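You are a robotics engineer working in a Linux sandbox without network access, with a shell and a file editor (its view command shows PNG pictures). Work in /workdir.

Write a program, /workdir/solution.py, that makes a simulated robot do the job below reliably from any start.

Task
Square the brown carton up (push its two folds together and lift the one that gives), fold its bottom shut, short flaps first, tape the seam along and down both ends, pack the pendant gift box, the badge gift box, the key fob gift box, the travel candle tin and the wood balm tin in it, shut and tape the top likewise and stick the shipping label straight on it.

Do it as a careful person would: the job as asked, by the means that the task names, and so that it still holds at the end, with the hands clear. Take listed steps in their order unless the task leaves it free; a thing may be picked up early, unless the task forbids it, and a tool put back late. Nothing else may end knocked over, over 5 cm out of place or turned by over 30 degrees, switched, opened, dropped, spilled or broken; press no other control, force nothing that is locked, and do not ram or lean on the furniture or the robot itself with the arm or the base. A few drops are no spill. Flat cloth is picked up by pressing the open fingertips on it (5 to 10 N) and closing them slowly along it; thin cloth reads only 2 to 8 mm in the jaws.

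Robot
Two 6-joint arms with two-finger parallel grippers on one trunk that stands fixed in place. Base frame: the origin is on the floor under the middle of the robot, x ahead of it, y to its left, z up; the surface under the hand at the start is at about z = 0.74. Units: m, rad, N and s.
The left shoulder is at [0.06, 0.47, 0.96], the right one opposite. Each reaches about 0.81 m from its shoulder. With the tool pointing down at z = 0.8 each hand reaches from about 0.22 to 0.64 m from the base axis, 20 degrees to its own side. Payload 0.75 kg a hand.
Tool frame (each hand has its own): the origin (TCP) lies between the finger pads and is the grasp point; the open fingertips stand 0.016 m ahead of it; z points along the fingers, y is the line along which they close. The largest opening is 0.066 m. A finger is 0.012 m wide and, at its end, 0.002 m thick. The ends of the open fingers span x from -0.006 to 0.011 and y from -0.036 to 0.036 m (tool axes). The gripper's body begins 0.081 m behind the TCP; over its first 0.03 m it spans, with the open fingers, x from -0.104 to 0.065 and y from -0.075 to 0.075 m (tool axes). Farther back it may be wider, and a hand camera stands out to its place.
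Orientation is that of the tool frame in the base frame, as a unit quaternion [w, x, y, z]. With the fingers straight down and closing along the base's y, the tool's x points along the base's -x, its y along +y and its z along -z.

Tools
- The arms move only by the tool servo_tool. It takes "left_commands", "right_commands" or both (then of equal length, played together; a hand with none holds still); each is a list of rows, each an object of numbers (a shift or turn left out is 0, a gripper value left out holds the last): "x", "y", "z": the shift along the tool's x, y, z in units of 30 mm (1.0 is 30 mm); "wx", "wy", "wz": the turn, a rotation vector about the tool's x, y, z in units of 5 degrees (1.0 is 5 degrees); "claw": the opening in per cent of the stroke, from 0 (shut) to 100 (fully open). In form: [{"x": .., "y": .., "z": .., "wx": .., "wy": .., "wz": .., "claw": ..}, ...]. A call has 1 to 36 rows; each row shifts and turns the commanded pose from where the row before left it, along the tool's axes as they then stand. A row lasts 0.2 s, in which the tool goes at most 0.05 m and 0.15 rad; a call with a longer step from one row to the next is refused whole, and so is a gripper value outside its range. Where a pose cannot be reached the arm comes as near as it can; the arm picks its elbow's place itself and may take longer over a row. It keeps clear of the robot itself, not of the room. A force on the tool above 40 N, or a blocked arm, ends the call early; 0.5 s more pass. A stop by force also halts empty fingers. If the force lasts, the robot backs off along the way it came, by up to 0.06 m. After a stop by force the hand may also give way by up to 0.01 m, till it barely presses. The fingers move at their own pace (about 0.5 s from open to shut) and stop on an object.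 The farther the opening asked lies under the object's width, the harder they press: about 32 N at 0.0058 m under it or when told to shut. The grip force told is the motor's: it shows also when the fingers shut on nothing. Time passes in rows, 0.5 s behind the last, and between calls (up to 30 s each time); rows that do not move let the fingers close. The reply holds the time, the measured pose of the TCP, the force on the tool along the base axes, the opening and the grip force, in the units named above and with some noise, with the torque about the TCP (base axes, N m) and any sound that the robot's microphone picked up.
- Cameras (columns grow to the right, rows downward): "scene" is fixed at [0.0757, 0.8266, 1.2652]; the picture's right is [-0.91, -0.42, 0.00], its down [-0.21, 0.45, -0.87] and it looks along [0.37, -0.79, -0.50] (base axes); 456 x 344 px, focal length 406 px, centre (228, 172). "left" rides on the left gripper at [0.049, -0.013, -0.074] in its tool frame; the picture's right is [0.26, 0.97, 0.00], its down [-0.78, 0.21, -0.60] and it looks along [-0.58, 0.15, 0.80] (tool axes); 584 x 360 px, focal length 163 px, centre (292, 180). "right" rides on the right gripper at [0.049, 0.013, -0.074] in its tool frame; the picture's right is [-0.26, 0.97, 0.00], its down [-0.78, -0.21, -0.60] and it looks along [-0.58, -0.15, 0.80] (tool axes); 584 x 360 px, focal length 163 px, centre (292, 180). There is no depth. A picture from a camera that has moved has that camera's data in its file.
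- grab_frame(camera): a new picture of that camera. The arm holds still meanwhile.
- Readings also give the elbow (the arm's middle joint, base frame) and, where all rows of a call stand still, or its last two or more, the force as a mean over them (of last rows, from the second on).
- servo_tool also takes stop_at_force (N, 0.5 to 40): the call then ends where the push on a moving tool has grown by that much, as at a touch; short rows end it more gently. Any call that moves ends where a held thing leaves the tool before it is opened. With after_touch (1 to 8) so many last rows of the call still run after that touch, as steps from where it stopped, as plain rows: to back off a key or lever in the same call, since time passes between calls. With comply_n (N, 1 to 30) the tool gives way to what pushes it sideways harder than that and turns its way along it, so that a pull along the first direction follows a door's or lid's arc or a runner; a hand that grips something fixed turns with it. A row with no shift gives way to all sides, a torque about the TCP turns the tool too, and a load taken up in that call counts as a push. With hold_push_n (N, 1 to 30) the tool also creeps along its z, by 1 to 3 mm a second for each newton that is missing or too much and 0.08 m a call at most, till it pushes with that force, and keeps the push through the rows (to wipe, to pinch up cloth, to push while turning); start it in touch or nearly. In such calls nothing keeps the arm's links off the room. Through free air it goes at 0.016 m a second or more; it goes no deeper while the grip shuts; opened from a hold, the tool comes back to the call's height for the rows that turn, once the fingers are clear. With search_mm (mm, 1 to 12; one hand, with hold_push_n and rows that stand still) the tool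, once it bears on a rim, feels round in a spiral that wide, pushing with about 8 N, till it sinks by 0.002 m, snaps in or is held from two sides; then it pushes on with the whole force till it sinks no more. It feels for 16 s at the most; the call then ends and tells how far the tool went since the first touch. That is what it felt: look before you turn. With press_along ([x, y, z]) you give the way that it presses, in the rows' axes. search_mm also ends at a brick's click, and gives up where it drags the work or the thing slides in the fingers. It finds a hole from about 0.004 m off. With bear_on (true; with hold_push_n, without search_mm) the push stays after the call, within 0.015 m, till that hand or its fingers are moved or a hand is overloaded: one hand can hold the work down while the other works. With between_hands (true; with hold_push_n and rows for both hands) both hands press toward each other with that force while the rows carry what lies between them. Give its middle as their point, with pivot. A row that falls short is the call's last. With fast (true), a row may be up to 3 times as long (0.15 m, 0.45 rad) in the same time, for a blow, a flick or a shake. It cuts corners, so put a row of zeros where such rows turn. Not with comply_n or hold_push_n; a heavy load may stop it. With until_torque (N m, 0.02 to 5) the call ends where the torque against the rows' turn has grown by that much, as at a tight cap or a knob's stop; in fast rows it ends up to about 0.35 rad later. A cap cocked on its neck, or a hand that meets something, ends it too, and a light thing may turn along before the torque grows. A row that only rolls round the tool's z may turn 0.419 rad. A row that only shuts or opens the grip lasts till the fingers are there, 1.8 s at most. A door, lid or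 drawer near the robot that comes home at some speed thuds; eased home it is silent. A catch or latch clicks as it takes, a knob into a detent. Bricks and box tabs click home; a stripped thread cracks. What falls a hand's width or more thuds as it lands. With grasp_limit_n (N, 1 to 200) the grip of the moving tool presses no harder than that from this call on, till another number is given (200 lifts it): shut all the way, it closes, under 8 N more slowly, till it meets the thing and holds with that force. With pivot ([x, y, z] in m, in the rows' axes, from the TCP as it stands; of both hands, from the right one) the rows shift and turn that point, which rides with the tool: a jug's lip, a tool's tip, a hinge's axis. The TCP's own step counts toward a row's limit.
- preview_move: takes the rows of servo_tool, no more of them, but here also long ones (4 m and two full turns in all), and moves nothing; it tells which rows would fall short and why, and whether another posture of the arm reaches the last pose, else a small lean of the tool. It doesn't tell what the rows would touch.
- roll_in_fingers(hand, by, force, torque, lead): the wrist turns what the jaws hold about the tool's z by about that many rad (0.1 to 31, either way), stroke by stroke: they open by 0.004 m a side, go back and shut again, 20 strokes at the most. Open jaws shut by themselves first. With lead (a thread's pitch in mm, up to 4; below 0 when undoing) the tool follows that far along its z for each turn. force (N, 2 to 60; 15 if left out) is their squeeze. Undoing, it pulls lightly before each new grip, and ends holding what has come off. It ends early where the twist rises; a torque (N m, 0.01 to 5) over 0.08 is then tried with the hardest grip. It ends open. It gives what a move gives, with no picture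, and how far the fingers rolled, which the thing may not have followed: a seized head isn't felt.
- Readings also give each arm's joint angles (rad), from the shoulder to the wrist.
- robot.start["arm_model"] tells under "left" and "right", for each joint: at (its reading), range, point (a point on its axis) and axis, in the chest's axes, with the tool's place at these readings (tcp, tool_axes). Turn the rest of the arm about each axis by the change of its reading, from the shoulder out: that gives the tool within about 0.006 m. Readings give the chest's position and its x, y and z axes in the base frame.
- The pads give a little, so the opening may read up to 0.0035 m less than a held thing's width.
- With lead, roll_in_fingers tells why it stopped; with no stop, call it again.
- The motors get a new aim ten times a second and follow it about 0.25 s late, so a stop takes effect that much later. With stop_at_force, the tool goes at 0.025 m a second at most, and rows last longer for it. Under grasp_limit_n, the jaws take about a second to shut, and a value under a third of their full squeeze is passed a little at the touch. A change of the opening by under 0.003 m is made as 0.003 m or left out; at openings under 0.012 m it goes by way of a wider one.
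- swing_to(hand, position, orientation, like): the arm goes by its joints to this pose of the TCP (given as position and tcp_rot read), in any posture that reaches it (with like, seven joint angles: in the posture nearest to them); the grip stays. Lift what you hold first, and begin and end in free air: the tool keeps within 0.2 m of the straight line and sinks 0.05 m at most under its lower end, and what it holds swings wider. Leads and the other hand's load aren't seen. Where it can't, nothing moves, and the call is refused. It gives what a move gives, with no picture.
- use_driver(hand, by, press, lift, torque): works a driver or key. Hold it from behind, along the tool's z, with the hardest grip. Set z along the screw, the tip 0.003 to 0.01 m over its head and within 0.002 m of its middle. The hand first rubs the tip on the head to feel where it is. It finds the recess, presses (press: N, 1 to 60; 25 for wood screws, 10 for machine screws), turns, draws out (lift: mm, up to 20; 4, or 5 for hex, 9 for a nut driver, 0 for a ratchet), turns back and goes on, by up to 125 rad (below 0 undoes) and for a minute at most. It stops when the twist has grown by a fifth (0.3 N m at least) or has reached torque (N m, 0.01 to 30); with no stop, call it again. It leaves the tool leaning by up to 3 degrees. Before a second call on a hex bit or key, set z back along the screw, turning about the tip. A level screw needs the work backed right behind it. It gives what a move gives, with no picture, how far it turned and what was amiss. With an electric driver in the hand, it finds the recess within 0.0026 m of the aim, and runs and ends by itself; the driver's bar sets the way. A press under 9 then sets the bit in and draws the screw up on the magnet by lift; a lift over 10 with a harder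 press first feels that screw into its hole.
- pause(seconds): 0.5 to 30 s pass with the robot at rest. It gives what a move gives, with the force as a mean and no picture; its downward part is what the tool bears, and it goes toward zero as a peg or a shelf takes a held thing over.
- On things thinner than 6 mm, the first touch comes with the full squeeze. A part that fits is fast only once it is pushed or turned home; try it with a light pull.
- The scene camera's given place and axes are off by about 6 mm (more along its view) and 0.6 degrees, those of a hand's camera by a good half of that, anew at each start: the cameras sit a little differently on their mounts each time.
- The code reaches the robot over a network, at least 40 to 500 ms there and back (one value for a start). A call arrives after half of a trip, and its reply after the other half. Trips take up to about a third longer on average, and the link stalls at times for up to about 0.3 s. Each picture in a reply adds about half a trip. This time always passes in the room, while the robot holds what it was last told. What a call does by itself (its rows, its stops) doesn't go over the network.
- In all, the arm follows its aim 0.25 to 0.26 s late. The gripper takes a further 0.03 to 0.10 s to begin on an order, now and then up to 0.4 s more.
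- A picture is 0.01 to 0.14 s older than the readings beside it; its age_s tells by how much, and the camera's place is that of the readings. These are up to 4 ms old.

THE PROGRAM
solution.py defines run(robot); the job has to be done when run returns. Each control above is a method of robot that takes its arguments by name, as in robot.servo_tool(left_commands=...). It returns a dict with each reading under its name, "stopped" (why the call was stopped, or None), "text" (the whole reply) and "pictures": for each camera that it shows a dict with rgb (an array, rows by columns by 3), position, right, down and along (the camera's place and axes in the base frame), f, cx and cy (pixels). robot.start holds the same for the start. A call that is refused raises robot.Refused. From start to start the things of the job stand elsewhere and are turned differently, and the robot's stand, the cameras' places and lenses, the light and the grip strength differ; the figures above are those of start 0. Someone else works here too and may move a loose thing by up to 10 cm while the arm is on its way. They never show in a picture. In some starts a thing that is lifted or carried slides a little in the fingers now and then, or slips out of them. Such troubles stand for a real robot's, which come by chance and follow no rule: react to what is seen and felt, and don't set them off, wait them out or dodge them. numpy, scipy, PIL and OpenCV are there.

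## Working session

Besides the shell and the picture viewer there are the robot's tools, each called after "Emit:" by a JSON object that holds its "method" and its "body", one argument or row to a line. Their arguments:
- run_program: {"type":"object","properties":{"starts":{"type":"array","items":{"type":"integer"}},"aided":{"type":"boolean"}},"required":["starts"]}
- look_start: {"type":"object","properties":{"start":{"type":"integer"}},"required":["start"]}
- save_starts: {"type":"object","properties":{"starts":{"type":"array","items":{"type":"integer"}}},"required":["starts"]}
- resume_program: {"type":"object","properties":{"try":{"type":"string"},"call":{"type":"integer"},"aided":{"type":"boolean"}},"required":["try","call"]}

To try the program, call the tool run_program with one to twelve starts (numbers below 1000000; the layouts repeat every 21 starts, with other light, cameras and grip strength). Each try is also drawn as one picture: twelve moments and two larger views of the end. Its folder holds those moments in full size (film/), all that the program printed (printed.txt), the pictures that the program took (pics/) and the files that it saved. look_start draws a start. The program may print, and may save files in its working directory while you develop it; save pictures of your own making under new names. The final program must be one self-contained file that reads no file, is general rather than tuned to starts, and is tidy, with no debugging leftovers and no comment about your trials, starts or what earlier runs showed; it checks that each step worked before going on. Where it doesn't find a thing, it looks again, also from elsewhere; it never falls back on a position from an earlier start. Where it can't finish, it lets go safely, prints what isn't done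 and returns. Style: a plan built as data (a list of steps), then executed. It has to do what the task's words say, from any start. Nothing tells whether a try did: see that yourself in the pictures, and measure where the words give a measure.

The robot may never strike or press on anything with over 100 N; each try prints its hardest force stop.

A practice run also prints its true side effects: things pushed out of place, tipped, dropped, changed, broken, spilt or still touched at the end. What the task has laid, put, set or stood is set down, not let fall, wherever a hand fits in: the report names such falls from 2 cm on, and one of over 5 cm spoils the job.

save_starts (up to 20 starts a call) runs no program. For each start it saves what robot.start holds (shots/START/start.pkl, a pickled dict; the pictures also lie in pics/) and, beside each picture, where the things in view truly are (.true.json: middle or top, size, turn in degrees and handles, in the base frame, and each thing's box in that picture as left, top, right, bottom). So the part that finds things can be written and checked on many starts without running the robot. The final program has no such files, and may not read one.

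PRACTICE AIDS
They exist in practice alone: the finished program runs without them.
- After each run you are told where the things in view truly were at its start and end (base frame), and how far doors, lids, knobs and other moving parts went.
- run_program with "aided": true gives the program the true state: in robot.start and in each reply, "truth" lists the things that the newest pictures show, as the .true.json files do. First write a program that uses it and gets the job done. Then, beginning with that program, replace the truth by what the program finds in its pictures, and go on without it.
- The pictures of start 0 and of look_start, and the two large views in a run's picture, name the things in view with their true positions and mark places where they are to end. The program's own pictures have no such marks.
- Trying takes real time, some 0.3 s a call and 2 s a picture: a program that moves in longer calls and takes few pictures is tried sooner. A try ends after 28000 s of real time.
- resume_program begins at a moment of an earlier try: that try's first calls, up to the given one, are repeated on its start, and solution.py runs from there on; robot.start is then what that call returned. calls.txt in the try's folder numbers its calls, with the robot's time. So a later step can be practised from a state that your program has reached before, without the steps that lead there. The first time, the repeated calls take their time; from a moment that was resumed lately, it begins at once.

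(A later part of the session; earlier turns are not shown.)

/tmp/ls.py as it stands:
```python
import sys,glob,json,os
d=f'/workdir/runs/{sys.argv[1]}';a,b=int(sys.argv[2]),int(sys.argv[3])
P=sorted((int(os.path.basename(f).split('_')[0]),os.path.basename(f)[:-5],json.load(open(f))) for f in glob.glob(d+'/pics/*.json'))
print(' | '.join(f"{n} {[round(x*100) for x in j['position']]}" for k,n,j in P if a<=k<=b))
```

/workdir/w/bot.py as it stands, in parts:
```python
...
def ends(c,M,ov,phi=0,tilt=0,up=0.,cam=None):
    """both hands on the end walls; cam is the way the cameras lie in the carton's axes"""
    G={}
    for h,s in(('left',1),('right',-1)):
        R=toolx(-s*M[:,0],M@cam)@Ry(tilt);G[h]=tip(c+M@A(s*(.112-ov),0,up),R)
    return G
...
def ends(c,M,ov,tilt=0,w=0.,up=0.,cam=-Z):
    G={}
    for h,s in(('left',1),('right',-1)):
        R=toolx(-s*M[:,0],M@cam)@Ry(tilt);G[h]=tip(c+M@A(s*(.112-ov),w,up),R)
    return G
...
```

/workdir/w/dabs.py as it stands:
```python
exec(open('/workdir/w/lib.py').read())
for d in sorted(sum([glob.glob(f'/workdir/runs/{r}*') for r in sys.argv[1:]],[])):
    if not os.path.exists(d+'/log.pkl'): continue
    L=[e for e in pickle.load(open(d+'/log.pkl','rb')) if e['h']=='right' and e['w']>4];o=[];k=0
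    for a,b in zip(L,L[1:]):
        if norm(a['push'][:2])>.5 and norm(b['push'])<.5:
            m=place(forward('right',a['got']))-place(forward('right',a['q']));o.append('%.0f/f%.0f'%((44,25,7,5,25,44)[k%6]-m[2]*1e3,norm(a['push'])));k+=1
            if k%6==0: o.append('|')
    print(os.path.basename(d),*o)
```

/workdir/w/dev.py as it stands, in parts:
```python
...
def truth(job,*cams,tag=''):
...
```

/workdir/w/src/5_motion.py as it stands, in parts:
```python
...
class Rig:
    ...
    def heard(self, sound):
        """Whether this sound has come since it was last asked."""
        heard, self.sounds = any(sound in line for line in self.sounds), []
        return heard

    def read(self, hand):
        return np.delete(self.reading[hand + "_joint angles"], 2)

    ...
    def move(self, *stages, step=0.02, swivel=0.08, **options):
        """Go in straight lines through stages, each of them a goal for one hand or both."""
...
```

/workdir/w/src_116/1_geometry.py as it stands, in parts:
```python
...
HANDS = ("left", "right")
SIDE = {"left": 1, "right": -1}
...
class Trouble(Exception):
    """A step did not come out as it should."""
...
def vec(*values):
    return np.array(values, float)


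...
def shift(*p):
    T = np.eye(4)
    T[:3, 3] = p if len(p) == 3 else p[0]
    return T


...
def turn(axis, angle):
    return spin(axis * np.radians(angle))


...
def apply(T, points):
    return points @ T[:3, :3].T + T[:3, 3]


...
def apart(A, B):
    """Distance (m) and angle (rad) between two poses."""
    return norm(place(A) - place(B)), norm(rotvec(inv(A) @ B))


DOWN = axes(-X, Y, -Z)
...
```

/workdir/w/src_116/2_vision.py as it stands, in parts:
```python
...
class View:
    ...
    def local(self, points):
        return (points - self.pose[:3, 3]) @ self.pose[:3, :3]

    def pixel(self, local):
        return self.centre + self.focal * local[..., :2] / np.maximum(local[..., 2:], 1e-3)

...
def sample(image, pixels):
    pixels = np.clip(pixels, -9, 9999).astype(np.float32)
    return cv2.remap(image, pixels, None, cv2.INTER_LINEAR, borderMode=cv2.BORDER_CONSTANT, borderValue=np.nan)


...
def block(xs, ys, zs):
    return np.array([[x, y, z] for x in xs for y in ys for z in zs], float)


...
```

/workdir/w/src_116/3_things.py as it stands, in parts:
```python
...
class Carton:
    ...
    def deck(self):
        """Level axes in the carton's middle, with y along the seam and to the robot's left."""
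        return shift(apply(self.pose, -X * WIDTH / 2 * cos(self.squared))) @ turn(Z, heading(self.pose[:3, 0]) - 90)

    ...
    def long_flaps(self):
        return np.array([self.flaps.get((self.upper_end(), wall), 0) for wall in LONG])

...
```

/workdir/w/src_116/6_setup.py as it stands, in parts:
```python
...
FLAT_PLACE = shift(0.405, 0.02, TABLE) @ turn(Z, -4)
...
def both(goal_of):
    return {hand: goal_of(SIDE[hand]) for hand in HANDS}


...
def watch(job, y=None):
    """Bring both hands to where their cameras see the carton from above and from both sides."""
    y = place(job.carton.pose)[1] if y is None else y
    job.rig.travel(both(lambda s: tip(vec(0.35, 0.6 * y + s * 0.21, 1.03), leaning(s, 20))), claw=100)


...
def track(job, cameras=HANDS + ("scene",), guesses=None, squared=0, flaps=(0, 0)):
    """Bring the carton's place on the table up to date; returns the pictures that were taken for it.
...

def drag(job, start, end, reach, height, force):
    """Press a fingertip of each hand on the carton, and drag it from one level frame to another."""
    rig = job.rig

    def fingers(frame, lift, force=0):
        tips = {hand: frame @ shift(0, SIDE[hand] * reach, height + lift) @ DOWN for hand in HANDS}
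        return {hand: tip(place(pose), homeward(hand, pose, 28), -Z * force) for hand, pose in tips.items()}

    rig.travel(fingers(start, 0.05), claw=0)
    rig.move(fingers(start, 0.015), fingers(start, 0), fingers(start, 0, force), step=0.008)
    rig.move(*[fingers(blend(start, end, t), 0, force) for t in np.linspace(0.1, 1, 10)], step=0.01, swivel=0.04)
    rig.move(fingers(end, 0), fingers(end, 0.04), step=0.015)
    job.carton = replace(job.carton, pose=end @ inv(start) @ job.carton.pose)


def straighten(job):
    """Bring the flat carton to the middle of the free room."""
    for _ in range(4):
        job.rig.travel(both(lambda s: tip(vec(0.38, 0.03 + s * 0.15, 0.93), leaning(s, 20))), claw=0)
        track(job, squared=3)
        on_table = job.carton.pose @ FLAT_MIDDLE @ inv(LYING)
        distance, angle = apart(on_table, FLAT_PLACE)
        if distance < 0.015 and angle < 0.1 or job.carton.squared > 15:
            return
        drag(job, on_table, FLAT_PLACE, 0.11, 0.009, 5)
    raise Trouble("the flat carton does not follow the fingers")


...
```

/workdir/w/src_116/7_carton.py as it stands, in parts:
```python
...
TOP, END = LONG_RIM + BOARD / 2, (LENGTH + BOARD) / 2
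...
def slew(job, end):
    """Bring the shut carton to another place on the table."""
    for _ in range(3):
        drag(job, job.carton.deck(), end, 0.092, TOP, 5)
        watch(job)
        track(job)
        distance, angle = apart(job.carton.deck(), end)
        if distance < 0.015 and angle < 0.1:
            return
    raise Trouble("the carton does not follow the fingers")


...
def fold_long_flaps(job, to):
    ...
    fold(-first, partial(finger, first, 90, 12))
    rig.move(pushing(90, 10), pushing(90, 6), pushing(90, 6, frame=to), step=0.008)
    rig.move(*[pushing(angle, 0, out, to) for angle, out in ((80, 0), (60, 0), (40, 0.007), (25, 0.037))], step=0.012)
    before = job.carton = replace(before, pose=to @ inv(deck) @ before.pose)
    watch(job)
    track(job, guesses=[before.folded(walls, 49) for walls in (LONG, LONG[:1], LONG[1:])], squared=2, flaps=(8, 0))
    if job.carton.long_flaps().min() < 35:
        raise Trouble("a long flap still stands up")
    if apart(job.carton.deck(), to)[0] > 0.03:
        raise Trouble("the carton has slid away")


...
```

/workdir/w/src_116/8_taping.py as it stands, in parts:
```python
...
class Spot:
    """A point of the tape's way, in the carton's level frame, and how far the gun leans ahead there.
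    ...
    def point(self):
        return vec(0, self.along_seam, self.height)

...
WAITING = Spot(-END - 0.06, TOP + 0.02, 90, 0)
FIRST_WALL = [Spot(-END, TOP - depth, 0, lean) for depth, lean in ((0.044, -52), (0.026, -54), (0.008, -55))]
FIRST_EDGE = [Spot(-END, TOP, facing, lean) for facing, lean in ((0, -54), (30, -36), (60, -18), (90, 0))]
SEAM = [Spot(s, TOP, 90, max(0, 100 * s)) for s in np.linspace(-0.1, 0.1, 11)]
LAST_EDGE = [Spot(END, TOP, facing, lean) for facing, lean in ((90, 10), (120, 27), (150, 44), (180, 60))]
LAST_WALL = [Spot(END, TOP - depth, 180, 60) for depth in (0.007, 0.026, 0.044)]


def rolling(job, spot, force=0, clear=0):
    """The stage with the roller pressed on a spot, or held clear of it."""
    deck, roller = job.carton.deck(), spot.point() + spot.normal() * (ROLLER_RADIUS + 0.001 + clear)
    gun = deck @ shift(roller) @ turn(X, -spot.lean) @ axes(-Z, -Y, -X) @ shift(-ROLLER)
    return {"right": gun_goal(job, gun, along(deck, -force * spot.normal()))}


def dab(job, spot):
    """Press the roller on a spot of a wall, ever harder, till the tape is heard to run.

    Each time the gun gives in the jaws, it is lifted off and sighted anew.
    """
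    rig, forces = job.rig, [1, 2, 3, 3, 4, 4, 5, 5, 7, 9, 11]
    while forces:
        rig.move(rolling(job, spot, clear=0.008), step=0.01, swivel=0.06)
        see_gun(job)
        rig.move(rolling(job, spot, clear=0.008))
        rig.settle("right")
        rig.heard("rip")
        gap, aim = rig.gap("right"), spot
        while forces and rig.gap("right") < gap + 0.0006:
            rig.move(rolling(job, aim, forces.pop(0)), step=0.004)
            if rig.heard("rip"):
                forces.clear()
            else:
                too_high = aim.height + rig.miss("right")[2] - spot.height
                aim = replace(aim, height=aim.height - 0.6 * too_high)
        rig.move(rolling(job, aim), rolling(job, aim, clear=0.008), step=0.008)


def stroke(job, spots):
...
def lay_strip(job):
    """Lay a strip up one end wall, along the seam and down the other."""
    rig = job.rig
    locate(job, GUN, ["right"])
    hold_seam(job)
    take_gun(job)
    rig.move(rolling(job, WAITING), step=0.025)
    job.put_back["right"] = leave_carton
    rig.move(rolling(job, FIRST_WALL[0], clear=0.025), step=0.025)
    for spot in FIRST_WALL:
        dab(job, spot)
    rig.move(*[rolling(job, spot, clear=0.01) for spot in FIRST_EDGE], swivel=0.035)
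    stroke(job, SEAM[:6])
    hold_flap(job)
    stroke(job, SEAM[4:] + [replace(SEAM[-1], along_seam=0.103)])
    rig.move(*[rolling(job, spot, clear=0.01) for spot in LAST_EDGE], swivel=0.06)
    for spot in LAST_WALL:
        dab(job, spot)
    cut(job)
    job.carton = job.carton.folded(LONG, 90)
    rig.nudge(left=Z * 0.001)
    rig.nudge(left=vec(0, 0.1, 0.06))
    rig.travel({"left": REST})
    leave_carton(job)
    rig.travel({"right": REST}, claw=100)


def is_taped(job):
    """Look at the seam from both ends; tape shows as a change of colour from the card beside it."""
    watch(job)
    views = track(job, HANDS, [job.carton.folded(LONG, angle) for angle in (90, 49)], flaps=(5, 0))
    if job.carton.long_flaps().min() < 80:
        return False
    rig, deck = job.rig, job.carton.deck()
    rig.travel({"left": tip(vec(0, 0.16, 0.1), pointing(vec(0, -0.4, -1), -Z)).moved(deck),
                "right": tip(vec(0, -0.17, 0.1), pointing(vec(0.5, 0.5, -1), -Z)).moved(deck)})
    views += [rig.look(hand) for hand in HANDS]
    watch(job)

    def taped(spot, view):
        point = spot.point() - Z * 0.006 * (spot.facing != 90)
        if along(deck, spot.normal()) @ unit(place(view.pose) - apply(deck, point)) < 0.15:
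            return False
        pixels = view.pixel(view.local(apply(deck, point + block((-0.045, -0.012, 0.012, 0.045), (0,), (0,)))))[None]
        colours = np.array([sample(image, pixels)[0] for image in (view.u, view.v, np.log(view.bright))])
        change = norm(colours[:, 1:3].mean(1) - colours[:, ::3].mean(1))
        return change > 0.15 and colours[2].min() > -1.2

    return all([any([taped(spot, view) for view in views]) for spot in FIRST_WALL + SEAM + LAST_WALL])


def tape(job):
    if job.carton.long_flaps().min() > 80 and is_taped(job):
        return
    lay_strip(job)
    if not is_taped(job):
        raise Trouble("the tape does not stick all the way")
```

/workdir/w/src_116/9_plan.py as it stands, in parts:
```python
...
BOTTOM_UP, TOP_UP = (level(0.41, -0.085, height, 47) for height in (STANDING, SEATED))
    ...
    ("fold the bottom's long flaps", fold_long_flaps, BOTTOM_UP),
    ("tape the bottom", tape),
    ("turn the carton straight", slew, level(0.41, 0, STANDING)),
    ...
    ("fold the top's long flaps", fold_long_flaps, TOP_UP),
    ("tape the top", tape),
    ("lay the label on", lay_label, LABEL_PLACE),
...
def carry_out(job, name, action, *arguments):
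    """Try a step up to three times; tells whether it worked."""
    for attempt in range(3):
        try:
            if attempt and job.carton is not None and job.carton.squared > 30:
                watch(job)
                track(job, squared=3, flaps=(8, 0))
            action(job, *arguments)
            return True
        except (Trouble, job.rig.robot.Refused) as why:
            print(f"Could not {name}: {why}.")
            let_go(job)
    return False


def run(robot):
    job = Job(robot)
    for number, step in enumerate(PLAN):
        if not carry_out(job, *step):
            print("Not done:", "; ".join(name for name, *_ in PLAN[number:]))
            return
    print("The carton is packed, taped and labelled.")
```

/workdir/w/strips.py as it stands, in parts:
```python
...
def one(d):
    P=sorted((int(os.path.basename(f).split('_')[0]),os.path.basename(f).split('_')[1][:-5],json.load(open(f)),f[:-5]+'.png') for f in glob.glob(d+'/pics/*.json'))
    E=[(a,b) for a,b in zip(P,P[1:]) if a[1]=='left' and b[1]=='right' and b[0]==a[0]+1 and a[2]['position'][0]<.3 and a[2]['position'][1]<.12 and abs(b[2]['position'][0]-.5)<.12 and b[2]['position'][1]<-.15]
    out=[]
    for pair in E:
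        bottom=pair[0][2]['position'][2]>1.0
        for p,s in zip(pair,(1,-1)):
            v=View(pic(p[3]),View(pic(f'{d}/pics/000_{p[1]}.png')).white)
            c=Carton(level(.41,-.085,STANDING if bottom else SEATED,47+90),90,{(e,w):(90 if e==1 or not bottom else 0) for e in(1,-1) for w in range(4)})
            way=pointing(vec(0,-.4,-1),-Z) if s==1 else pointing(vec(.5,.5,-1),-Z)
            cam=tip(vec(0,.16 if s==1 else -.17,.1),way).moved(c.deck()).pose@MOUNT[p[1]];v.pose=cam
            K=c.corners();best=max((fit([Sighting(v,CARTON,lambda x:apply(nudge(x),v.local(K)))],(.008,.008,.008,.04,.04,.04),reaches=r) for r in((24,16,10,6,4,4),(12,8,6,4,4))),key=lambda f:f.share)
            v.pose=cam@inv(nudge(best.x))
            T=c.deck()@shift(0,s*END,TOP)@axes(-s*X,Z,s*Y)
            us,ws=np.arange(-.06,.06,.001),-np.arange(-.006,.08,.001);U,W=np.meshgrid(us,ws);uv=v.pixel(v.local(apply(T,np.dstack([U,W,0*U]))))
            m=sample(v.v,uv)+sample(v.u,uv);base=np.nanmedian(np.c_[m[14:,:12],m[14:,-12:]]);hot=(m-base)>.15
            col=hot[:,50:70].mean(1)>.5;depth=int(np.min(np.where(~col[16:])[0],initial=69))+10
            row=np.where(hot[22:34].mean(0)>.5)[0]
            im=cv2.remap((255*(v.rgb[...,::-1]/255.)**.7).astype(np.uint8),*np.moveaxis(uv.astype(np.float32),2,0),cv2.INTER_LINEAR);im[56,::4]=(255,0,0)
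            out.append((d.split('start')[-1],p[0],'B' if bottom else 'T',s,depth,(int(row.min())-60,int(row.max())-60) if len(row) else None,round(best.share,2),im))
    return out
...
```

```bash
cd /workdir; python3 - <<'E'
p='/workdir/w/src/8_taping.py';s=open(p).read()
def rep(a,b):
    global s
    assert a in s,a
    s=s.replace(a,b)
rep("((0.044, -52), (0.026, -54), (0.008, -55))","((0.05, -52), (0.027, -54), (0.008, -55))")
rep('''LAST_WALL = [Spot(END, TOP - depth, 180, 60) for depth in (0.007, 0.026, 0.044)]
''','''LAST_WALL = [Spot(END, TOP - depth, 180, 60) for depth in (0.007, 0.026, 0.044)]
DOWN_THE_ENDS = [Spot(s * END, TOP - depth, 90 + 90 * s, 0) for s in (-1, 1) for depth in np.linspace(0.014, 0.05, 13)]
''')
rep('''ever harder, till the tape is heard to run.
''','''ever harder, till the tape is heard to run; tells whether it did.
''')
rep("    rig, forces = job.rig, [1, 2, 3, 3, 4, 4, 5, 5, 7, 9, 11]\n","    rig, forces, stuck = job.rig, [1, 2, 3, 3, 4, 4, 5, 5, 7, 9, 11], False\n")
rep('''            if rig.heard("rip"):
                forces.clear()''','''            if stuck := rig.heard("rip"):
                forces.clear()''')
rep('''        rig.move(rolling(job, aim), rolling(job, aim, clear=0.008), step=0.008)
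''','''        rig.move(rolling(job, aim), rolling(job, aim, clear=0.008), step=0.008)
    return stuck
''')
rep('''    for spot in FIRST_WALL:
        dab(job, spot)
''','''    if not dab(job, FIRST_WALL[0]):
        dab(job, replace(FIRST_WALL[0], height=TOP - 0.043))
    for spot in FIRST_WALL[1:]:
        dab(job, spot)
''')
rep('''        point = spot.point() - Z * 0.006 * (spot.facing != 90)
''','''        point = spot.point()
''')
rep("for spot in FIRST_WALL + SEAM + LAST_WALL])","for spot in SEAM + DOWN_THE_ENDS])")
open(p,'w').write(s)
p='/workdir/w/src/9_plan.py';s=open(p).read()
rep("Try a step up to three times","Try a step up to five times");rep("for attempt in range(3):","for attempt in range(5):")
open(p,'w').write(s)
p='/workdir/w/strips.py';s=open(p).read()
rep("            out.append((d.split","""            ch=[];dk=[]
            for sp in DOWN_THE_ENDS:
                if sp.along_seam*s>0:
                    px=v.pixel(v.local(apply(c.deck(),sp.point()+block((-.045,-.012,.012,.045),(0,),(0,)))))[None];cc=np.array([sample(i_,px)[0] for i_ in(v.u,v.v,np.log(v.bright))]);ch.append(norm(cc[:,1:3].mean(1)-cc[:,::3].mean(1)));dk.append(cc[2].min())
            depth=f'{depth}/{np.min(ch):.2f}'+(f'/dark{np.min(dk):.1f}' if np.min(dk)<-1 else '')
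            out.append((d.split""")
open(p,'w').write(s)
E
for r in 110 112 116; do OMP_NUM_THREADS=1 timeout 180 python3 w/strips.py $r 2>&1 | sed 's/ (-[0-9]*, [0-9]*)//g; s/last/l/g; s/first/f/g'; done
```

```text
63 Bl 67/0.59 | Bf 59/0.26 | Tl 79/0.46 | Tf 79/0.26
64 Bl 68/0.49 | Bf 59/0.24 | Tl 79/0.42 | Tf 79/0.26
65 Bl 68/0.65 | Bf 58/0.27 | Tl 79/0.52 | Tf 37/0.07/dark-1.0
66 Bl 66/0.47 | Bf 59/0.24 | Tl 79/0.44 | Tf 79/0.28
67 Bl 67/0.52 | Bf 59/0.24 | Tl 79/0.46 | Tf 79/0.30
70 Bl 67/0.48 | Bf 59/0.25 | Tl 79/0.44 | Tf 79/0.28
75 Bl 67/0.46 | Bf 59/0.25 | Tl 79/0.44 | Tf 79/0.25
79 Bl 66/0.51 | Bf 59/0.25 | Tl 79/0.42 | Tf 79/0.26
84 Bl 67/0.60 | Bf 59/0.28 | Tl 79/0.45 | Tf 79/0.26
85 Bl 68/0.52 | Bf 59/0.23 | Tl 79/0.43 | Tf 79/0.26
86 Bl 69/0.64 | Bf 58/0.26 | Tl 79/0.52 | Tf 79/0.22
87 Bl 67/0.56 | Bf 59/0.27 | Tl 79/0.47 | Tf 79/0.28
105 Bl 68/0.57 | Bf 59/0.25 | Tl 79/0.45 | Tf 79/0.28
106 Bl 69/0.49 | Bf 59/0.25 | Tl 79/0.43 | Tf 79/0.27
107 Bl 70/0.58 | Bf 59/0.26 | Tl 79/0.51 | Tf 79/0.25
108 Bl 67/0.51 | Bf 58/0.26 | Tl 79/0.44 | Tf 79/0.27
111 Bl 68/0.49 | Bf 59/0.25 | Tl 79/0.43 | Tf 79/0.27
117 Bl 66/0.48 | Bf 59/0.22 | Tl 79/0.43 | Tf 79/0.24
123 Bl 66/0.46 | Bf 59/0.23 | Tl 79/0.43 | Tf 79/0.25 | Tl 79/0.43 | Tf 79/0.24 | Tl 79/0.43 | Tf 79/0.24
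126 Bl 68/0.59 | Bf 59/0.23 | Tl 79/0.46 | Tf 79/0.24
127 Bl 67/0.49 | Bf 58/0.25 | Tl 79/0.45 | Tf 79/0.25
128 Bl 68/0.62 | Bf 59/0.24 | Tl 79/0.51 | Tf 79/0.21
129 Bl 66/0.51 | Bf 59/0.26 | Tl 79/0.42 | Tf 79/0.26
140 Bl 69/0.45 | Bf 59/0.25 | Tl 79/0.43 | Tf 79/0.25
147 Bl 68/0.58 | Bf 59/0.26 | Tl 79/0.47 | Tf 79/0.27
148 Bl 67/0.53 | Bf 59/0.24 | Tl 79/0.43 | Tf 79/0.26
149 Bl 68/0.65 | Bf 59/0.25 | Tl 79/0.52 | Tf 79/0.22
150 Bl 68/0.49 | Bf 58/0.28 | Tl 79/0.45 | Tf 79/0.30
153 Bl 68/0.49 | Bf 59/0.22 | Tl 79/0.43 | Tf 79/0.26
159 Bl 67/0.47 | Bf 38/0.01 | Bl 67/0.47 | Bf 38/0.01 | Bl 67/0.45 | Bf 58/0.22 | Tl 79/0.40 | Tf 79/0.26
165 Bl 67/0.52 | Bf 59/0.24 | Tl 79/0.44 | Tf 79/0.26
168 Bl 67/0.53 | Bf 59/0.28
169 Bl 67/0.47 | Bf 58/0.24 | Tl 79/0.42 | Tf 79/0.24
170 Bl 69/0.64 | Bf 59/0.24 | Tl 79/0.48 | Tf 79/0.21
171 Bl 67/0.48 | Bf 39/0.01 | Bl 67/0.49 | Bf 39/0.02 | Bl 67/0.51 | Bf 59/0.26 | Tl 79/0.42 | Tf 79/0.27
180 Bl 68/0.46 | Bf 59/0.24 | Tl 79/0.41 | Tf 79/0.25
```

```bash
cd /workdir; python3 - <<'E'
def edit(p,*pairs):
    p='/workdir/w/src/'+p;s=open(p).read()
    for a,b in pairs:
        assert a in s,a
        s=s.replace(a,b)
    open(p,'w').write(s)
edit('6_setup.py',
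('''def drag(job, start, end, reach, height, force):
    """Press a fingertip of each hand on the carton, and drag it from one level frame to another."""
''','''def drag(job, start, end, touch, force):
    """Press a fingertip of each hand on the carton, and drag it from one level frame to another.

    The left finger presses at `touch` in these frames, and the right one opposite.
    """
'''),
('''        tips = {hand: frame @ shift(0, SIDE[hand] * reach, height + lift) @ DOWN for hand in HANDS}
''','''        tips = both(lambda s: frame @ shift(touch * vec(s, s, 1) + Z * lift) @ DOWN)
'''),
("drag(job, on_table, FLAT_PLACE, 0.11, 0.009, 5)","drag(job, on_table, FLAT_PLACE, vec(0, 0.11, 0.009), 5)"))
edit('7_carton.py',
('''    """Bring the shut carton to another place on the table."""
    for _ in range(3):
        drag(job, job.carton.deck(), end, 0.092, TOP, 5)
        watch(job)
        track(job)
''','''    """Bring the carton to another place on the table, with a finger on each of its folded long flaps."""
    for _ in range(3):
        drag(job, job.carton.deck(), end, vec(0.03, 0.088, TOP), 5)
        watch(job)
        track(job, flaps=(5, 0))
'''),
('''    if apart(job.carton.deck(), to)[0] > 0.03:
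        raise Trouble("the carton has slid away")
''',''))
edit('8_taping.py',
('''def tape(job):
    if job.carton.long_flaps().min() > 80 and is_taped(job):
        return
''','''def tape(job, site):
    """Tape the upper seam, with the carton at the `site` where the gun reaches both its ends."""
    if job.carton.long_flaps().min() > 80 and is_taped(job):
        return
    distance, angle = apart(job.carton.deck(), site)
    if distance > 0.025 or angle > 0.15:
        slew(job, site)
'''))
edit('9_plan.py',('("tape the bottom", tape)','("tape the bottom", tape, BOTTOM_UP)'),('("tape the top", tape)','("tape the top", tape, TOP_UP)'))
E
cat > /tmp/disp.py <<'E'
def displace(job,site):
    drag(job,job.carton.deck(),site@shift(.04,0,0)@turn(Z,-13),vec(.03,.088,TOP),5);watch(job);track(job,flaps=(5,0));truth(job,tag='displaced')
_slew=slew
def slew(job,end):
    _slew(job,end);truth(job,tag='slewed')
_tape=tape
DONE=set()
def tape(job,site):
    if site[2,3] not in DONE: DONE.add(site[2,3]);displace(job,site)
    _tape(job,site)
PLAN=[(n,{_tape:tape,_slew:slew}.get(f,f),*a) for n,f,*a in PLAN]
_dab=dab
def dab(job,spot):
    r=_dab(job,spot)
    if not r: print('  no rip',job.rig.robot.n,spot.facing,round((TOP-spot.height)*1e3))
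    return r
E
python3 w/mk.py 19 < /tmp/disp.py
```

```text
(no output)
```

Emit:
{"method": "run_program", "body": {
  "starts": [168,123,65,171],
  "aided": true
}}

```text
start 168: the program ran to its end; ended at 1159 s after 752 calls; force stops 0; side effects: none; picture: runs/118_start168/film.png
truly, at the start (base frame, m): brown carton middle [0.369, 0.123, 0.742], turned -97.0 degrees; pendant gift box middle [0.305, 0.301, 0.753], turned -88.0 degrees; brown carton inside top [0.325, 0.128, 0.818], turned -97.0 degrees; badge gift box middle [0.337, 0.39, 0.756], turned -115.0 degrees; key fob gift box middle [0.374, 0.298, 0.751], turned -90.0 degrees; travel candle tin middle [0.453, 0.42, 0.759], turned -74.0 degrees; wood balm tin middle [0.322, -0.409, 0.752], turned -76.0 degrees; shipping label middle [0.559, 0.384, 0.815], turned -76.0 degrees; brown carton back bottom flap middle [0.262, -0.015, 0.751], turned to 0.0 degrees (shut 90.0, open 0.0); brown carton back wall middle [0.35, -0.026, 0.751], turned to 178.0 degrees (shut 90.0, open 0.0); brown carton front bottom flap middle [0.281, 0.133, 0.742], turned to 0.0 degrees (shut 90.0, open 0.0); brown carton back top flap middle [0.439, -0.037, 0.751], turned to 0.0 degrees (shut 90.0, open 0.0); brown carton left bottom flap middle [0.289, 0.168, 0.748], turned to 0.0 degrees (shut 90.0, open 0.0); brown carton left wall middle [0.373, 0.157, 0.748], turned to 2.0 degrees (shut 90.0, open 0.0); brown carton front top flap middle [0.457, 0.112, 0.742], turned to 0.0 degrees (shut 90.0, open 0.0); label feeder middle [0.584, 0.39, 0.777], turned -76.0 degrees
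truly, at the end (base frame, m): brown carton middle [0.468, -0.016, 0.792], turned -41.0 degrees; shipping label middle [0.442, -0.054, 0.845], turned -130.0 degrees; red tape gun middle [0.459, -0.274, 0.769], turned 6.0 degrees; label feeder middle [0.584, 0.39, 0.777], turned -76.0 degrees; brown carton back wall middle [0.373, -0.137, 0.792], turned to 92.6 degrees (shut 90.0, open 0.0); brown carton back top flap middle [0.398, -0.108, 0.843], turned to 90.3 degrees (shut 90.0, open 0.0); brown carton right top flap middle [0.476, -0.126, 0.836], turned to 95.2 degrees (shut 90.0, open 0.0); brown carton right wall middle [0.506, -0.15, 0.792], turned to 87.4 degrees (shut 90.0, open 0.0); brown carton front top flap middle [0.444, -0.045, 0.843], turned to 90.4 degrees (shut 90.0, open 0.0); brown carton left top flap middle [0.366, -0.027, 0.835], turned to 96.0 degrees (shut 90.0, open 0.0)
truly, parts that move: brown carton back bottom flap turns from 90 (shut) to 0 (open) degrees: 0 at the start, 0 to 90.5 on the way, 90 at the end; brown carton back wall turns from 90 (shut) to 0 (open) degrees: 178 at the start, 45 to 178 on the way, 92.6 at the end; brown carton front bottom flap turns from 90 (shut) to 0 (open) degrees: 0 at the start, 0 to 90.7 on the way, 90.2 at the end; brown carton back top flap turns from 90 (shut) to 0 (open) degrees: 0 at the start, -80.1 to 90.5 on the way, 90.3 at the end; brown carton left bottom flap turns from 90 (shut) to 0 (open) degrees: 0 at the start, 0 to 172 on the way, 94.2 at the end; brown carton left wall turns from 90 (shut) to 0 (open) degrees: 2 at the start, 2 to 135 on the way, 87.4 at the end; brown carton front top flap turns from 90 (shut) to 0 (open) degrees: 0 at the start, -76.1 to 90.5 on the way, 90.4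 at the end; brown carton left top flap turns from 90 (shut) to 0 (open) degrees: 0 at the start, 0 to 172 on the way, 96 at the end
 [0] m0.91 m1.02 m0.95 [1] >> 74  front [0.413, -0.014, 0.742] yaw -7.0 tilt 0 est [409.3 -15.1 742. ] -7.3 77 w 78.1
 m0.95 [2] >> 87  c 386,2,866 y1 e -4,-2,-0 -0.9 w 89.9
 m0.83 [3] >> 106  c 413,-86,866 y47 e -4,2,-0 0.5 w 88.2 rb 96
 m0.87 [4] m0.88 >> 150 displaced c 440,-53,866 y36 e -4,1,-0 0.2 w 87.4 fb 53 bb 52 rb 96
 m0.89 >> 158 slewed c 411,-84,866 y50 e -4,3,-0 0.9 w 87.4 fb 53 bb 52 rb 96
 m0.80 [5] m0.92 >> 301 slewed c 413,-1,866 y1 e -4,-3,-0 0.2 w 87.4 rb 96
 [6] m0.87 [7] m0.87 [8] >> 329  c 365,50,792 y1 e -5,-2,1 -1.7 w 87.5 lb 94
 m0.88 [9] m0.72 I penda t 0 40,-5,-35 [10] m0.76 I badge t 0 -34,-4,-32 [11] m0.77 I key f t 0 -32,-1,-5 [12] m0.73 I trave t 0 45,-2,-3 [13] m0.78 I wood  t 0 -21,1,18 [14] >> 487  c 364,48,792 y1 e -4,-1,0 -0.6 w 87.5 lb 94 ft -37 bt -39
 m0.87 [15] >> 506  c 416,-82,792 y47 e -4,3,1 -0.8 w 87.5 lt 96 ft -37 bt -39 rt 96
 m0.88 [16] m0.87 >> 556 displaced c 441,-57,792 y38 e -6,2,1 -1.4 w 87.5 lt 96 ft 52 bt 53 rt 95 rb 92
 m0.87 >> 564 slewed c 422,-78,792 y50 e -6,4,1 -1.1 w 87.5 lt 96 ft 53 bt 53 rt 95 rb 92
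 m0.87 [17] m0.84 [18] m0.77   L 751  442,-54,845 yaw -130.0 tilt 0 size 76,114,0 z 844,845 feeder 584,390,777 -76.0 tip 349,163,1030 miss -1,-1,-0 F -3,3,-2 g65.9
 [19] >> 752  c 421,-77,792 y50 e -6,3,1 -1.4 w 87.4 lt 96 rt 95

start 123: the program ran to its end; ended at 1493 s after 912 calls; force stops 0; side effects: none; picture: runs/118_start123/film.png
truly, at the start (base frame, m): brown carton middle [0.425, 0.105, 0.742], turned -90.0 degrees; pendant gift box middle [0.31, 0.295, 0.753], turned -86.0 degrees; brown carton inside top [0.38, 0.105, 0.818], turned -90.0 degrees; badge gift box middle [0.315, 0.39, 0.756], turned -96.0 degrees; key fob gift box middle [0.395, 0.3, 0.751], turned -93.0 degrees; travel candle tin middle [0.405, 0.4, 0.759], turned -90.0 degrees; wood balm tin middle [0.435, -0.39, 0.752], turned -90.0 degrees; shipping label middle [0.54, 0.34, 0.815], turned -90.0 degrees; brown carton back bottom flap middle [0.336, -0.045, 0.751], turned to 0.0 degrees (shut 90.0, open 0.0); label feeder middle [0.566, 0.34, 0.777], turned -90.0 degrees; brown carton back wall middle [0.425, -0.045, 0.751], turned to 178.0 degrees (shut 90.0, open 0.0); brown carton front bottom flap middle [0.336, 0.105, 0.742], turned to 0.0 degrees (shut 90.0, open 0.0); brown carton left bottom flap middle [0.34, 0.14, 0.748], turned to 0.0 degrees (shut 90.0, open 0.0); brown carton left wall middle [0.425, 0.14, 0.748], turned to 2.0 degrees (shut 90.0, open 0.0); brown carton back top flap middle [0.514, -0.045, 0.751], turned to 0.0 degrees (shut 90.0, open 0.0); brown carton front top flap middle [0.514, 0.105, 0.742], turned to 0.0 degrees (shut 90.0, open 0.0)
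truly, at the end (base frame, m): brown carton middle [0.47, -0.022, 0.792], turned -42.0 degrees; shipping label middle [0.445, -0.058, 0.845], turned -130.0 degrees; red tape gun middle [0.457, -0.352, 0.767], turned -27.0 degrees; label feeder middle [0.566, 0.34, 0.777], turned -90.0 degrees; brown carton back wall middle [0.373, -0.14, 0.792], turned to 92.4 degrees (shut 90.0, open 0.0); brown carton back top flap middle [0.398, -0.112, 0.843], turned to 90.3 degrees (shut 90.0, open 0.0); brown carton back bottom flap middle [0.398, -0.112, 0.742], turned to 90.0 degrees (shut 90.0, open 0.0); brown carton front top flap middle [0.445, -0.05, 0.843], turned to 90.5 degrees (shut 90.0, open 0.0); brown carton left top flap middle [0.367, -0.031, 0.835], turned to 96.4 degrees (shut 90.0, open 0.0)
truly, parts that move: brown carton back bottom flap turns from 90 (shut) to 0 (open) degrees: 0 at the start, 0 to 90.6 on the way, 90 at the end; brown carton back wall turns from 90 (shut) to 0 (open) degrees: 178 at the start, 45 to 178 on the way, 92.4 at the end; brown carton front bottom flap turns from 90 (shut) to 0 (open) degrees: 0 at the start, 0 to 90.7 on the way, 90.2 at the end; brown carton left bottom flap turns from 90 (shut) to 0 (open) degrees: 0 at the start, 0 to 172 on the way, 94.4 at the end; brown carton left wall turns from 90 (shut) to 0 (open) degrees: 2 at the start, 2 to 135 on the way, 87.6 at the end; brown carton back top flap turns from 90 (shut) to 0 (open) degrees: 0 at the start, -81.5 to 90.5 on the way, 90.3 at the end; brown carton front top flap turns from 90 (shut) to 0 (open) degrees: 0 at the start, -76.7 to 90.5 on the way, 90.5 at the end; brown carton left top flap turns from 90 (shut) to 0 (open) degrees: 0 at the start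, 0 to 172 on the way, 96.4 at the end
 [0] m1.00 m1.00 m0.90 [1] >> 77  front [0.42, -0.016, 0.742] yaw -4.0 tilt 0 est [416.2 -14.3 742. ] -4.8 78 w 78.5
 m0.91 [2] >> 92  c 386,0,866 y0 e -4,2,-0 -0.3 w 89.8
 m0.92 [3] >> 111  c 412,-88,866 y47 e -1,6,-0 0.3 w 88.8
 m0.87 [4] m0.77 >> 158 displaced c 439,-59,866 y37 e -2,4,-0 0.7 w 87.4 bb 51 fb 53
 m0.85 >> 166 slewed c 410,-89,866 y50 e -0,5,-0 0.8 w 87.4 bb 52 fb 53
 m0.87 [5] m0.95 >> 306 slewed c 416,-7,866 y2 e -5,2,-0 0.5 w 87.4
 [6] m0.87 [7] m0.86 [8] >> 334  c 364,45,792 y-1 e -4,2,1 -0.8 w 87.5 lb 95
 m0.86 [9] m0.78 I penda t 0 37,-4,-35 [10] m0.80 I badge t 0 -37,-4,-32 [11] m0.78 I key f t 0 -33,-0,-5 [12]    # MOVED travel ca 426 405,400,759 -90.0 -> 427 400,458,759 -92.0
    # MOVED travel ca 427 400,458,759 -92.0 -> 428 399,464,759 -93.0
Could not pack the travel candle tin: the travel candle tin has been moved.
   FAILED at call 431 ['pack:1650', 'pick:1633']
 >> 432  c 362,44,792 y-2 e -5,1,1 -0.4 w 87.5 lb 94 ft -38 bt -40
 m0.84 m0.79 I trave t 0 42,-2,-3 [13] m0.82 I wood  t 0 -21,1,18 [14] >> 506  c 362,43,792 y-1 e -5,3,1 -0.9 w 87.5 lb 94 ft -38 bt -40
 m0.84 [15] >> 525  c 412,-87,792 y47 e -2,5,0 -0.8 w 87.5 lb 94 ft -38 bt -40 rb 93
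 m0.83 [16] m0.78 >> 570 displaced c 439,-62,792 y37 e -2,5,1 -0.4 w 87.5 lt 96 ft 51 bt 53 rb 93
 m0.81 >> 578 slewed c 420,-82,792 y49 e -1,6,1 -0.8 w 87.5 lt 96 ft 53 bt 53 rb 93
 m0.80Could not tape the top: the tape does not stick all the way.
   FAILED at call 702 ['tape:1997', 'tape:1573']
 >> 703  c 420,-82,792 y49 e -1,5,1 -0.9 w 87.5 lt 96
 m0.87 m0.80    # 839 STOP row 4 (right hand): the held thing left the tool; the commanded pose is no
Could not tape the top: stopped in row 4 (right hand): the held thing left the tool; the commanded pose is now the measured one.
   FAILED at call 842 ['tape:1997', 'tape:1571', 'lay_strip:1536', 'leave_carton:1508', 'put_gun_back:1370', 'move:783', 'play:1900', 'play:770']
 >> 843  c 423,-85,792 y49 e -1,9,1 -1.1 w 87.6 lt 96
 m0.88 m0.78 [17] m0.91 [18] m0.83   L 911  445,-58,845 yaw -130.0 tilt 0 size 76,114,0 z 844,845 feeder 566,340,777 -90.0 tip 350,159,1030 miss -0,-2,0 F -4,2,-2 g66.1
 [19] >> 912  c 421,-81,792 y49 e -1,5,1 -0.7 w 87.6 lt 96

start 65: the program ran to its end; ended at 1365 s after 896 calls; force stops 0; side effects: none; picture: runs/118_start65/film.png
truly, at the start (base frame, m): brown carton middle [0.48, 0.103, 0.742], turned -115.0 degrees; pendant gift box middle [0.355, 0.309, 0.753], turned -100.0 degrees; brown carton inside top [0.44, 0.122, 0.818], turned -115.0 degrees; badge gift box middle [0.441, 0.414, 0.756], turned -115.0 degrees; key fob gift box middle [0.484, 0.3, 0.751], turned -106.0 degrees; travel candle tin middle [0.577, 0.385, 0.759], turned -77.0 degrees; shipping label middle [0.675, 0.254, 0.815], turned -87.0 degrees; brown carton back bottom flap middle [0.336, 0.005, 0.751], turned to 0.0 degrees (shut 90.0, open 0.0); brown carton right bottom flap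 middle [0.324, -0.028, 0.744], turned to -0.0 degrees (shut 90.0, open 0.0); brown carton back wall middle [0.416, -0.033, 0.751], turned to 178.0 degrees (shut 90.0, open 0.0); brown carton left bottom flap middle [0.419, 0.171, 0.748], turned to 0.0 degrees (shut 90.0, open 0.0); brown carton back top flap middle [0.496, -0.071, 0.751], turned to 0.0 degrees (shut 90.0, open 0.0); brown carton front bottom flap middle [0.4, 0.141, 0.742], turned to 0.0 degrees (shut 90.0, open 0.0); brown carton left wall middle [0.496, 0.135, 0.748], turned to 2.0 degrees (shut 90.0, open 0.0); brown carton front top flap middle [0.561, 0.065, 0.742], turned to 0.0 degrees (shut 90.0, open 0.0); brown carton left top flap middle [0.572, 0.098, 0.748], turned to 0.0 degrees (shut 90.0, open 0.0)
truly, at the end (base frame, m): brown carton middle [0.463, -0.024, 0.792], turned -42.0 degrees; shipping label middle [0.434, -0.063, 0.845], turned -131.0 degrees; red tape gun middle [0.505, -0.277, 0.769], turned 9.0 degrees; brown carton back wall middle [0.365, -0.142, 0.792], turned to 92.6 degrees (shut 90.0, open 0.0); brown carton back top flap middle [0.391, -0.114, 0.843], turned to 90.3 degrees (shut 90.0, open 0.0); brown carton right wall middle [0.497, -0.157, 0.792], turned to 87.4 degrees (shut 90.0, open 0.0); brown carton front top flap middle [0.437, -0.052, 0.843], turned to 90.4 degrees (shut 90.0, open 0.0); brown carton left top flap middle [0.36, -0.033, 0.835], turned to 95.5 degrees (shut 90.0, open 0.0)
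truly, parts that move: brown carton back bottom flap turns from 90 (shut) to 0 (open) degrees: 0 at the start, 0 to 90.5 on the way, 90.3 at the end; brown carton right bottom flap turns from 90 (shut) to 0 (open) degrees: -0 at the start, -0 to 172 on the way, 92.3 at the end; brown carton back wall turns from 90 (shut) to 0 (open) degrees: 178 at the start, 45 to 178 on the way, 92.6 at the end; brown carton left bottom flap turns from 90 (shut) to 0 (open) degrees: 0 at the start, 0 to 172 on the way, 92.5 at the end; brown carton back top flap turns from 90 (shut) to 0 (open) degrees: 0 at the start, -81.9 to 90.5 on the way, 90.3 at the end; brown carton front bottom flap turns from 90 (shut) to 0 (open) degrees: 0 at the start, 0 to 90.6 on the way, 90.2 at the end; brown carton left wall turns from 90 (shut) to 0 (open) degrees: 2 at the start, 2 to 135 on the way, 87.4 at the end; brown carton front top flap turns from 90 (shut) to 0 (open) degrees: 0 at the start, -77.9 to 90.5 on the way, 90.4 at the end
 [0] m0.99 m0.97 m0.92 [1] >> 99  front [0.412, -0.018, 0.742] yaw -6.0 tilt 0 est [412.3 -15.9 742. ] -6.4 77 w 77.6
 m1.04 [2] >> 114  c 381,-2,866 y0 e 0,0,-0 -0.1 w 89.2
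 m0.92 [3] >> 133  c 409,-90,866 y47 e 1,1,-0 0.3 w 88.7 rb 96
 m0.93 [4] m0.91 >> 178 displaced c 433,-58,866 y36 e 1,1,-0 1.0 w 87.4 fb 53 bb 51 rb 96
 m0.86 >> 186 slewed c 403,-83,866 y48 e 2,1,-0 0.9 w 87.4 fb 53 bb 52 rb 96
 m0.76 [5] m0.92 >> 314 slewed c 411,-10,866 y4 e -0,2,-0 0.4 w 87.4 rb 96
 [6] m0.92 [7] m0.85 [8] >> 343  c 362,44,792 y-1 e -2,2,1 -0.8 w 87.5 lb 94
 m0.81 [9] m0.76 I penda t 0 36,-4,-35 [10] m0.76 I badge t 0 -37,0,-32 [11] m0.78 I key f t 0 -31,0,-5 [12] m0.75 I trave t 0 37,-3,-3 [13] m0.81 I wood  t 0 -23,-2,18 [14] >> 498  c 361,43,792 y-1 e -2,2,0 -1.3 w 87.5 lb 92 ft -38 rb 93 bt -40
 m0.90 [15] >> 517  c 413,-87,792 y47 e 1,2,1 -1.0 w 87.5 lt 96 ft -38 rb 93 bt -40 rt 96
 m0.86 [16] m0.85 >> 563 displaced c 434,-63,792 y37 e 1,0,1 -0.6 w 87.5 lt 96 ft 49 rb 92 bt 53 rt 96
 m0.88 >> 571 slewed c 412,-83,792 y49 e 2,1,1 -0.4 w 87.4 lt 96 ft 51 rb 92 bt 53 rt 95
 m0.85Could not tape the top: the tape does not stick all the way.
   FAILED at call 697 ['tape:1997', 'tape:1573']
 >> 698  c 412,-82,792 y49 e 1,0,1 -0.7 w 87.4 lt 96 rt 95
 m0.91 m0.85 m0.85 [17] m0.96 [18] m0.86   L 895  434,-63,845 yaw -131.0 tilt 0 size 76,114,0 z 844,845 feeder 701,255,777 -87.0 tip 350,154,1030 miss 0,-6,0 F -2,2,-1 g65.5
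 [19] >> 896  c 414,-83,792 y49 e 1,1,1 -0.6 w 87.4 lt 96 rt 95

start 171: the program ran to its end; ended at 1136 s after 767 calls; force stops 0; side effects: none; picture: runs/118_start171/film.png
truly, at the start (base frame, m): brown carton middle [0.391, 0.121, 0.742], turned -74.0 degrees; pendant gift box middle [0.346, 0.309, 0.753], turned -72.0 degrees; brown carton inside top [0.349, 0.109, 0.818], turned -74.0 degrees; badge gift box middle [0.292, 0.403, 0.756], turned -103.0 degrees; key fob gift box middle [0.441, 0.336, 0.751], turned -98.0 degrees; travel candle tin middle [0.418, 0.423, 0.759], turned -100.0 degrees; wood balm tin middle [0.551, -0.4, 0.752], turned -93.0 degrees; shipping label middle [0.555, 0.34, 0.815], turned -60.0 degrees; brown carton back bottom flap middle [0.348, -0.047, 0.751], turned to 0.0 degrees (shut 90.0, open 0.0); brown carton front bottom flap middle [0.306, 0.097, 0.742], turned to 0.0 degrees (shut 90.0, open 0.0); brown carton left bottom flap middle [0.3, 0.131, 0.748], turned to 0.0 degrees (shut 90.0, open 0.0); brown carton back wall middle [0.433, -0.023, 0.751], turned to 178.0 degrees (shut 90.0, open 0.0); brown carton left wall middle [0.382, 0.155, 0.748], turned to 2.0 degrees (shut 90.0, open 0.0); brown carton back top flap middle [0.518, 0.002, 0.751], turned to 0.0 degrees (shut 90.0, open 0.0); brown carton front top flap middle [0.477, 0.146, 0.742], turned to 0.0 degrees (shut 90.0, open 0.0); brown carton left top flap middle [0.463, 0.179, 0.748], turned to 0.0 degrees (shut 90.0, open 0.0)
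truly, at the end (base frame, m): brown carton middle [0.466, -0.016, 0.792], turned -41.0 degrees; shipping label middle [0.441, -0.051, 0.845], turned -131.0 degrees; red tape gun middle [0.438, -0.291, 0.769], turned 4.0 degrees; label feeder middle [0.577, 0.353, 0.777], turned -60.0 degrees; brown carton back wall middle [0.369, -0.135, 0.792], turned to 92.3 degrees (shut 90.0, open 0.0); brown carton back top flap middle [0.394, -0.106, 0.843], turned to 90.3 degrees (shut 90.0, open 0.0); brown carton right top flap middle [0.472, -0.125, 0.836], turned to 94.0 degrees (shut 90.0, open 0.0); brown carton right wall middle [0.502, -0.149, 0.792], turned to 87.7 degrees (shut 90.0, open 0.0); brown carton front top flap middle [0.441, -0.044, 0.843], turned to 90.5 degrees (shut 90.0, open 0.0); brown carton left top flap middle [0.363, -0.026, 0.835], turned to 96.0 degrees (shut 90.0, open 0.0)
truly, parts that move: brown carton back bottom flap turns from 90 (shut) to 0 (open) degrees: 0 at the start, 0 to 90.6 on the way, 90 at the end; brown carton front bottom flap turns from 90 (shut) to 0 (open) degrees: 0 at the start, 0 to 90.7 on the way, 90 at the end; brown carton left bottom flap turns from 90 (shut) to 0 (open) degrees: 0 at the start, 0 to 172 on the way, 94.4 at the end; brown carton back wall turns from 90 (shut) to 0 (open) degrees: 178 at the start, 45 to 178 on the way, 92.3 at the end; brown carton left wall turns from 90 (shut) to 0 (open) degrees: 2 at the start, 2 to 135 on the way, 87.7 at the end; brown carton back top flap turns from 90 (shut) to 0 (open) degrees: 0 at the start, -78 to 90.5 on the way, 90.3 at the end; brown carton front top flap turns from 90 (shut) to 0 (open) degrees: 0 at the start, -76.8 to 90.5 on the way, 90.5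 at the end; brown carton left top flap turns from 90 (shut) to 0 (open) degrees: 0 at the start, 0 to 172 on the way, 96 at the end
 [0] m1.04 m1.02 m0.95 [1] >> 93  front [0.418, -0.014, 0.742] yaw -1.0 tilt 0 est [418.1 -13.2 742. ] -2.1 77 w 77.7
 m0.99 [2] >> 108  c 379,-0,866 y0 e 0,-1,-0 0.0 w 88.3
 m0.89 [3] >> 127  c 408,-84,866 y47 e 0,0,-0 0.5 w 88.3 rb 96
 m0.92 [4] m0.90 >> 179 displaced c 435,-53,866 y36 e -1,-1,-0 0.6 w 87.4 fb 53 bb 52 rb 96
 m0.88 >> 187 slewed c 404,-80,866 y49 e -1,0,-0 0.6 w 87.4 fb 53 bb 53 rb 96
 m0.83 [5] m0.91 m0.88 >> 329 slewed c 415,-3,866 y2 e -0,-1,-0 0.6 w 87.6 rb 96
 [6] m0.87 [7] m0.97 [8] >> 359  c 361,48,792 y1 e 0,-2,0 -1.2 w 87.7 lb 94
 m0.91 [9] m0.80 I penda t 0 35,-1,-35 [10] m0.84 I badge t 0 -33,-4,-32 [11] m0.82 I key f t 0 -29,-3,-5 [12] m0.80 I trave t 0 44,-1,-3 [13] m0.83 I wood  t 0 -20,1,18 [14] >> 511  c 360,46,792 y1 e -0,-1,0 -1.3 w 87.7 lb 94 ft -37 bt -38 rb 93
 m0.92 [15] >> 530  c 413,-84,792 y47 e -0,-0,1 -0.6 w 87.7 lt 96 ft -37 bt -38 rb 92 rt 94
 m0.89 [16] m0.93 >> 578 displaced c 440,-54,792 y37 e -1,1,1 -1.0 w 87.7 lt 96 ft 52 bt 53 rb 92 rt 94
 m0.91 >> 586 slewed c 418,-75,792 y49 e -2,-0,1 -0.6 w 87.7 lt 96 ft 53 bt 53 rb 92 rt 94
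 m0.87 [17] m0.95 [18] m0.80   L 766  441,-51,845 yaw -131.0 tilt 0 size 76,114,0 z 844,845 feeder 577,353,777 -60.0 tip 350,164,1029 miss -0,-1,-1 F -3,3,-1 g66.0
 [19] >> 767  c 418,-76,792 y50 e -2,0,1 -0.8 w 87.7 lt 96 rt 94
```

```bash
cd /workdir; OMP_NUM_THREADS=1 timeout 300 python3 w/strips.py 118 2>&1 | sed 's/ (-[0-9]*, [0-9]*)//g; s/last/l/g; s/first/f/g'; python3 w/dabs.py 118; python3 /tmp/ls.py 118_start65 720 770;  python3 /tmp/ls.py 118_start123 720 770
```

```text
65 Bl 69/0.61 | Bf 58/0.26 | Tl 79/0.47 | Tf 46/0.08 | Tl 79/0.48 | Tf 46/0.08 | Tl 79/0.49 | Tf 79/0.23
123 Bl 66/0.51 | Bf 59/0.22 | Tl 79/0.43 | Tf 46/0.09 | Tl 79/0.43 | Tf 46/0.09 | Tl 79/0.43 | Tf 79/0.27
168 Bl 68/0.62 | Bf 59/0.27 | Tl 79/0.42 | Tf 79/0.30
171 Bl 66/0.50 | Bf 59/0.24 | Tl 79/0.42 | Tf 79/0.27
118_start123 47/f4 26/f4 9/f4 3/f4 30/f3 44/f5 | 51/f2 33/f3 13/f3 5/f5 24/f5 52/f4 | 48/f3 33/f2 10/f2 -1/f5 33/f5 42/f4 |
118_start168 49/f4 28/f4 7/f3 7/f4 26/f3 44/f4 | 50/f5 23/f3 13/f3 6/f4 26/f4 51/f4 |
118_start171 45/f4 32/f1 12/f3 6/f1 34/f5 44/f3 | 54/f3 27/f3 10/f3 6/f5 33/f3 50/f3 |
118_start65 44/f3 27/f3 5/f3 7/f4 25/f4 43/f3 | 51/f2 29/f3 5/f3 3/f5 24/f1 51/f4 | 47/f4 25/f1 16/f2 6/f4 24/f3 44/f5 |
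727_right [51, -27, 107] | 730_right [48, -38, 99] | 733_right [43, -30, 87] | 739_left [31, 18, 113] | 740_right [31, -28, 112] | 742_left [23, 6, 96] | 743_right [52, -28, 94] | 745_scene [7, 117, 126] | 755_left [31, 18, 113] | 756_right [31, -28, 112] | 757_scene [7, 117, 126] | 759_left [31, 18, 113] | 760_right [31, -28, 112] | 762_left [23, 6, 96] | 763_right [53, -28, 94]
729_right [51, -26, 107] | 732_right [49, -39, 99] | 735_right [41, -30, 87] | 741_left [30, 18, 112] | 742_right [31, -27, 111] | 744_left [23, 7, 96] | 745_right [53, -28, 94] | 747_scene [1, 82, 112] | 757_left [30, 18, 112] | 758_right [31, -27, 111] | 759_scene [1, 82, 112] | 761_left [30, 18, 112] | 762_right [31, -27, 111] | 764_left [23, 7, 96] | 765_right [53, -28, 94]
```

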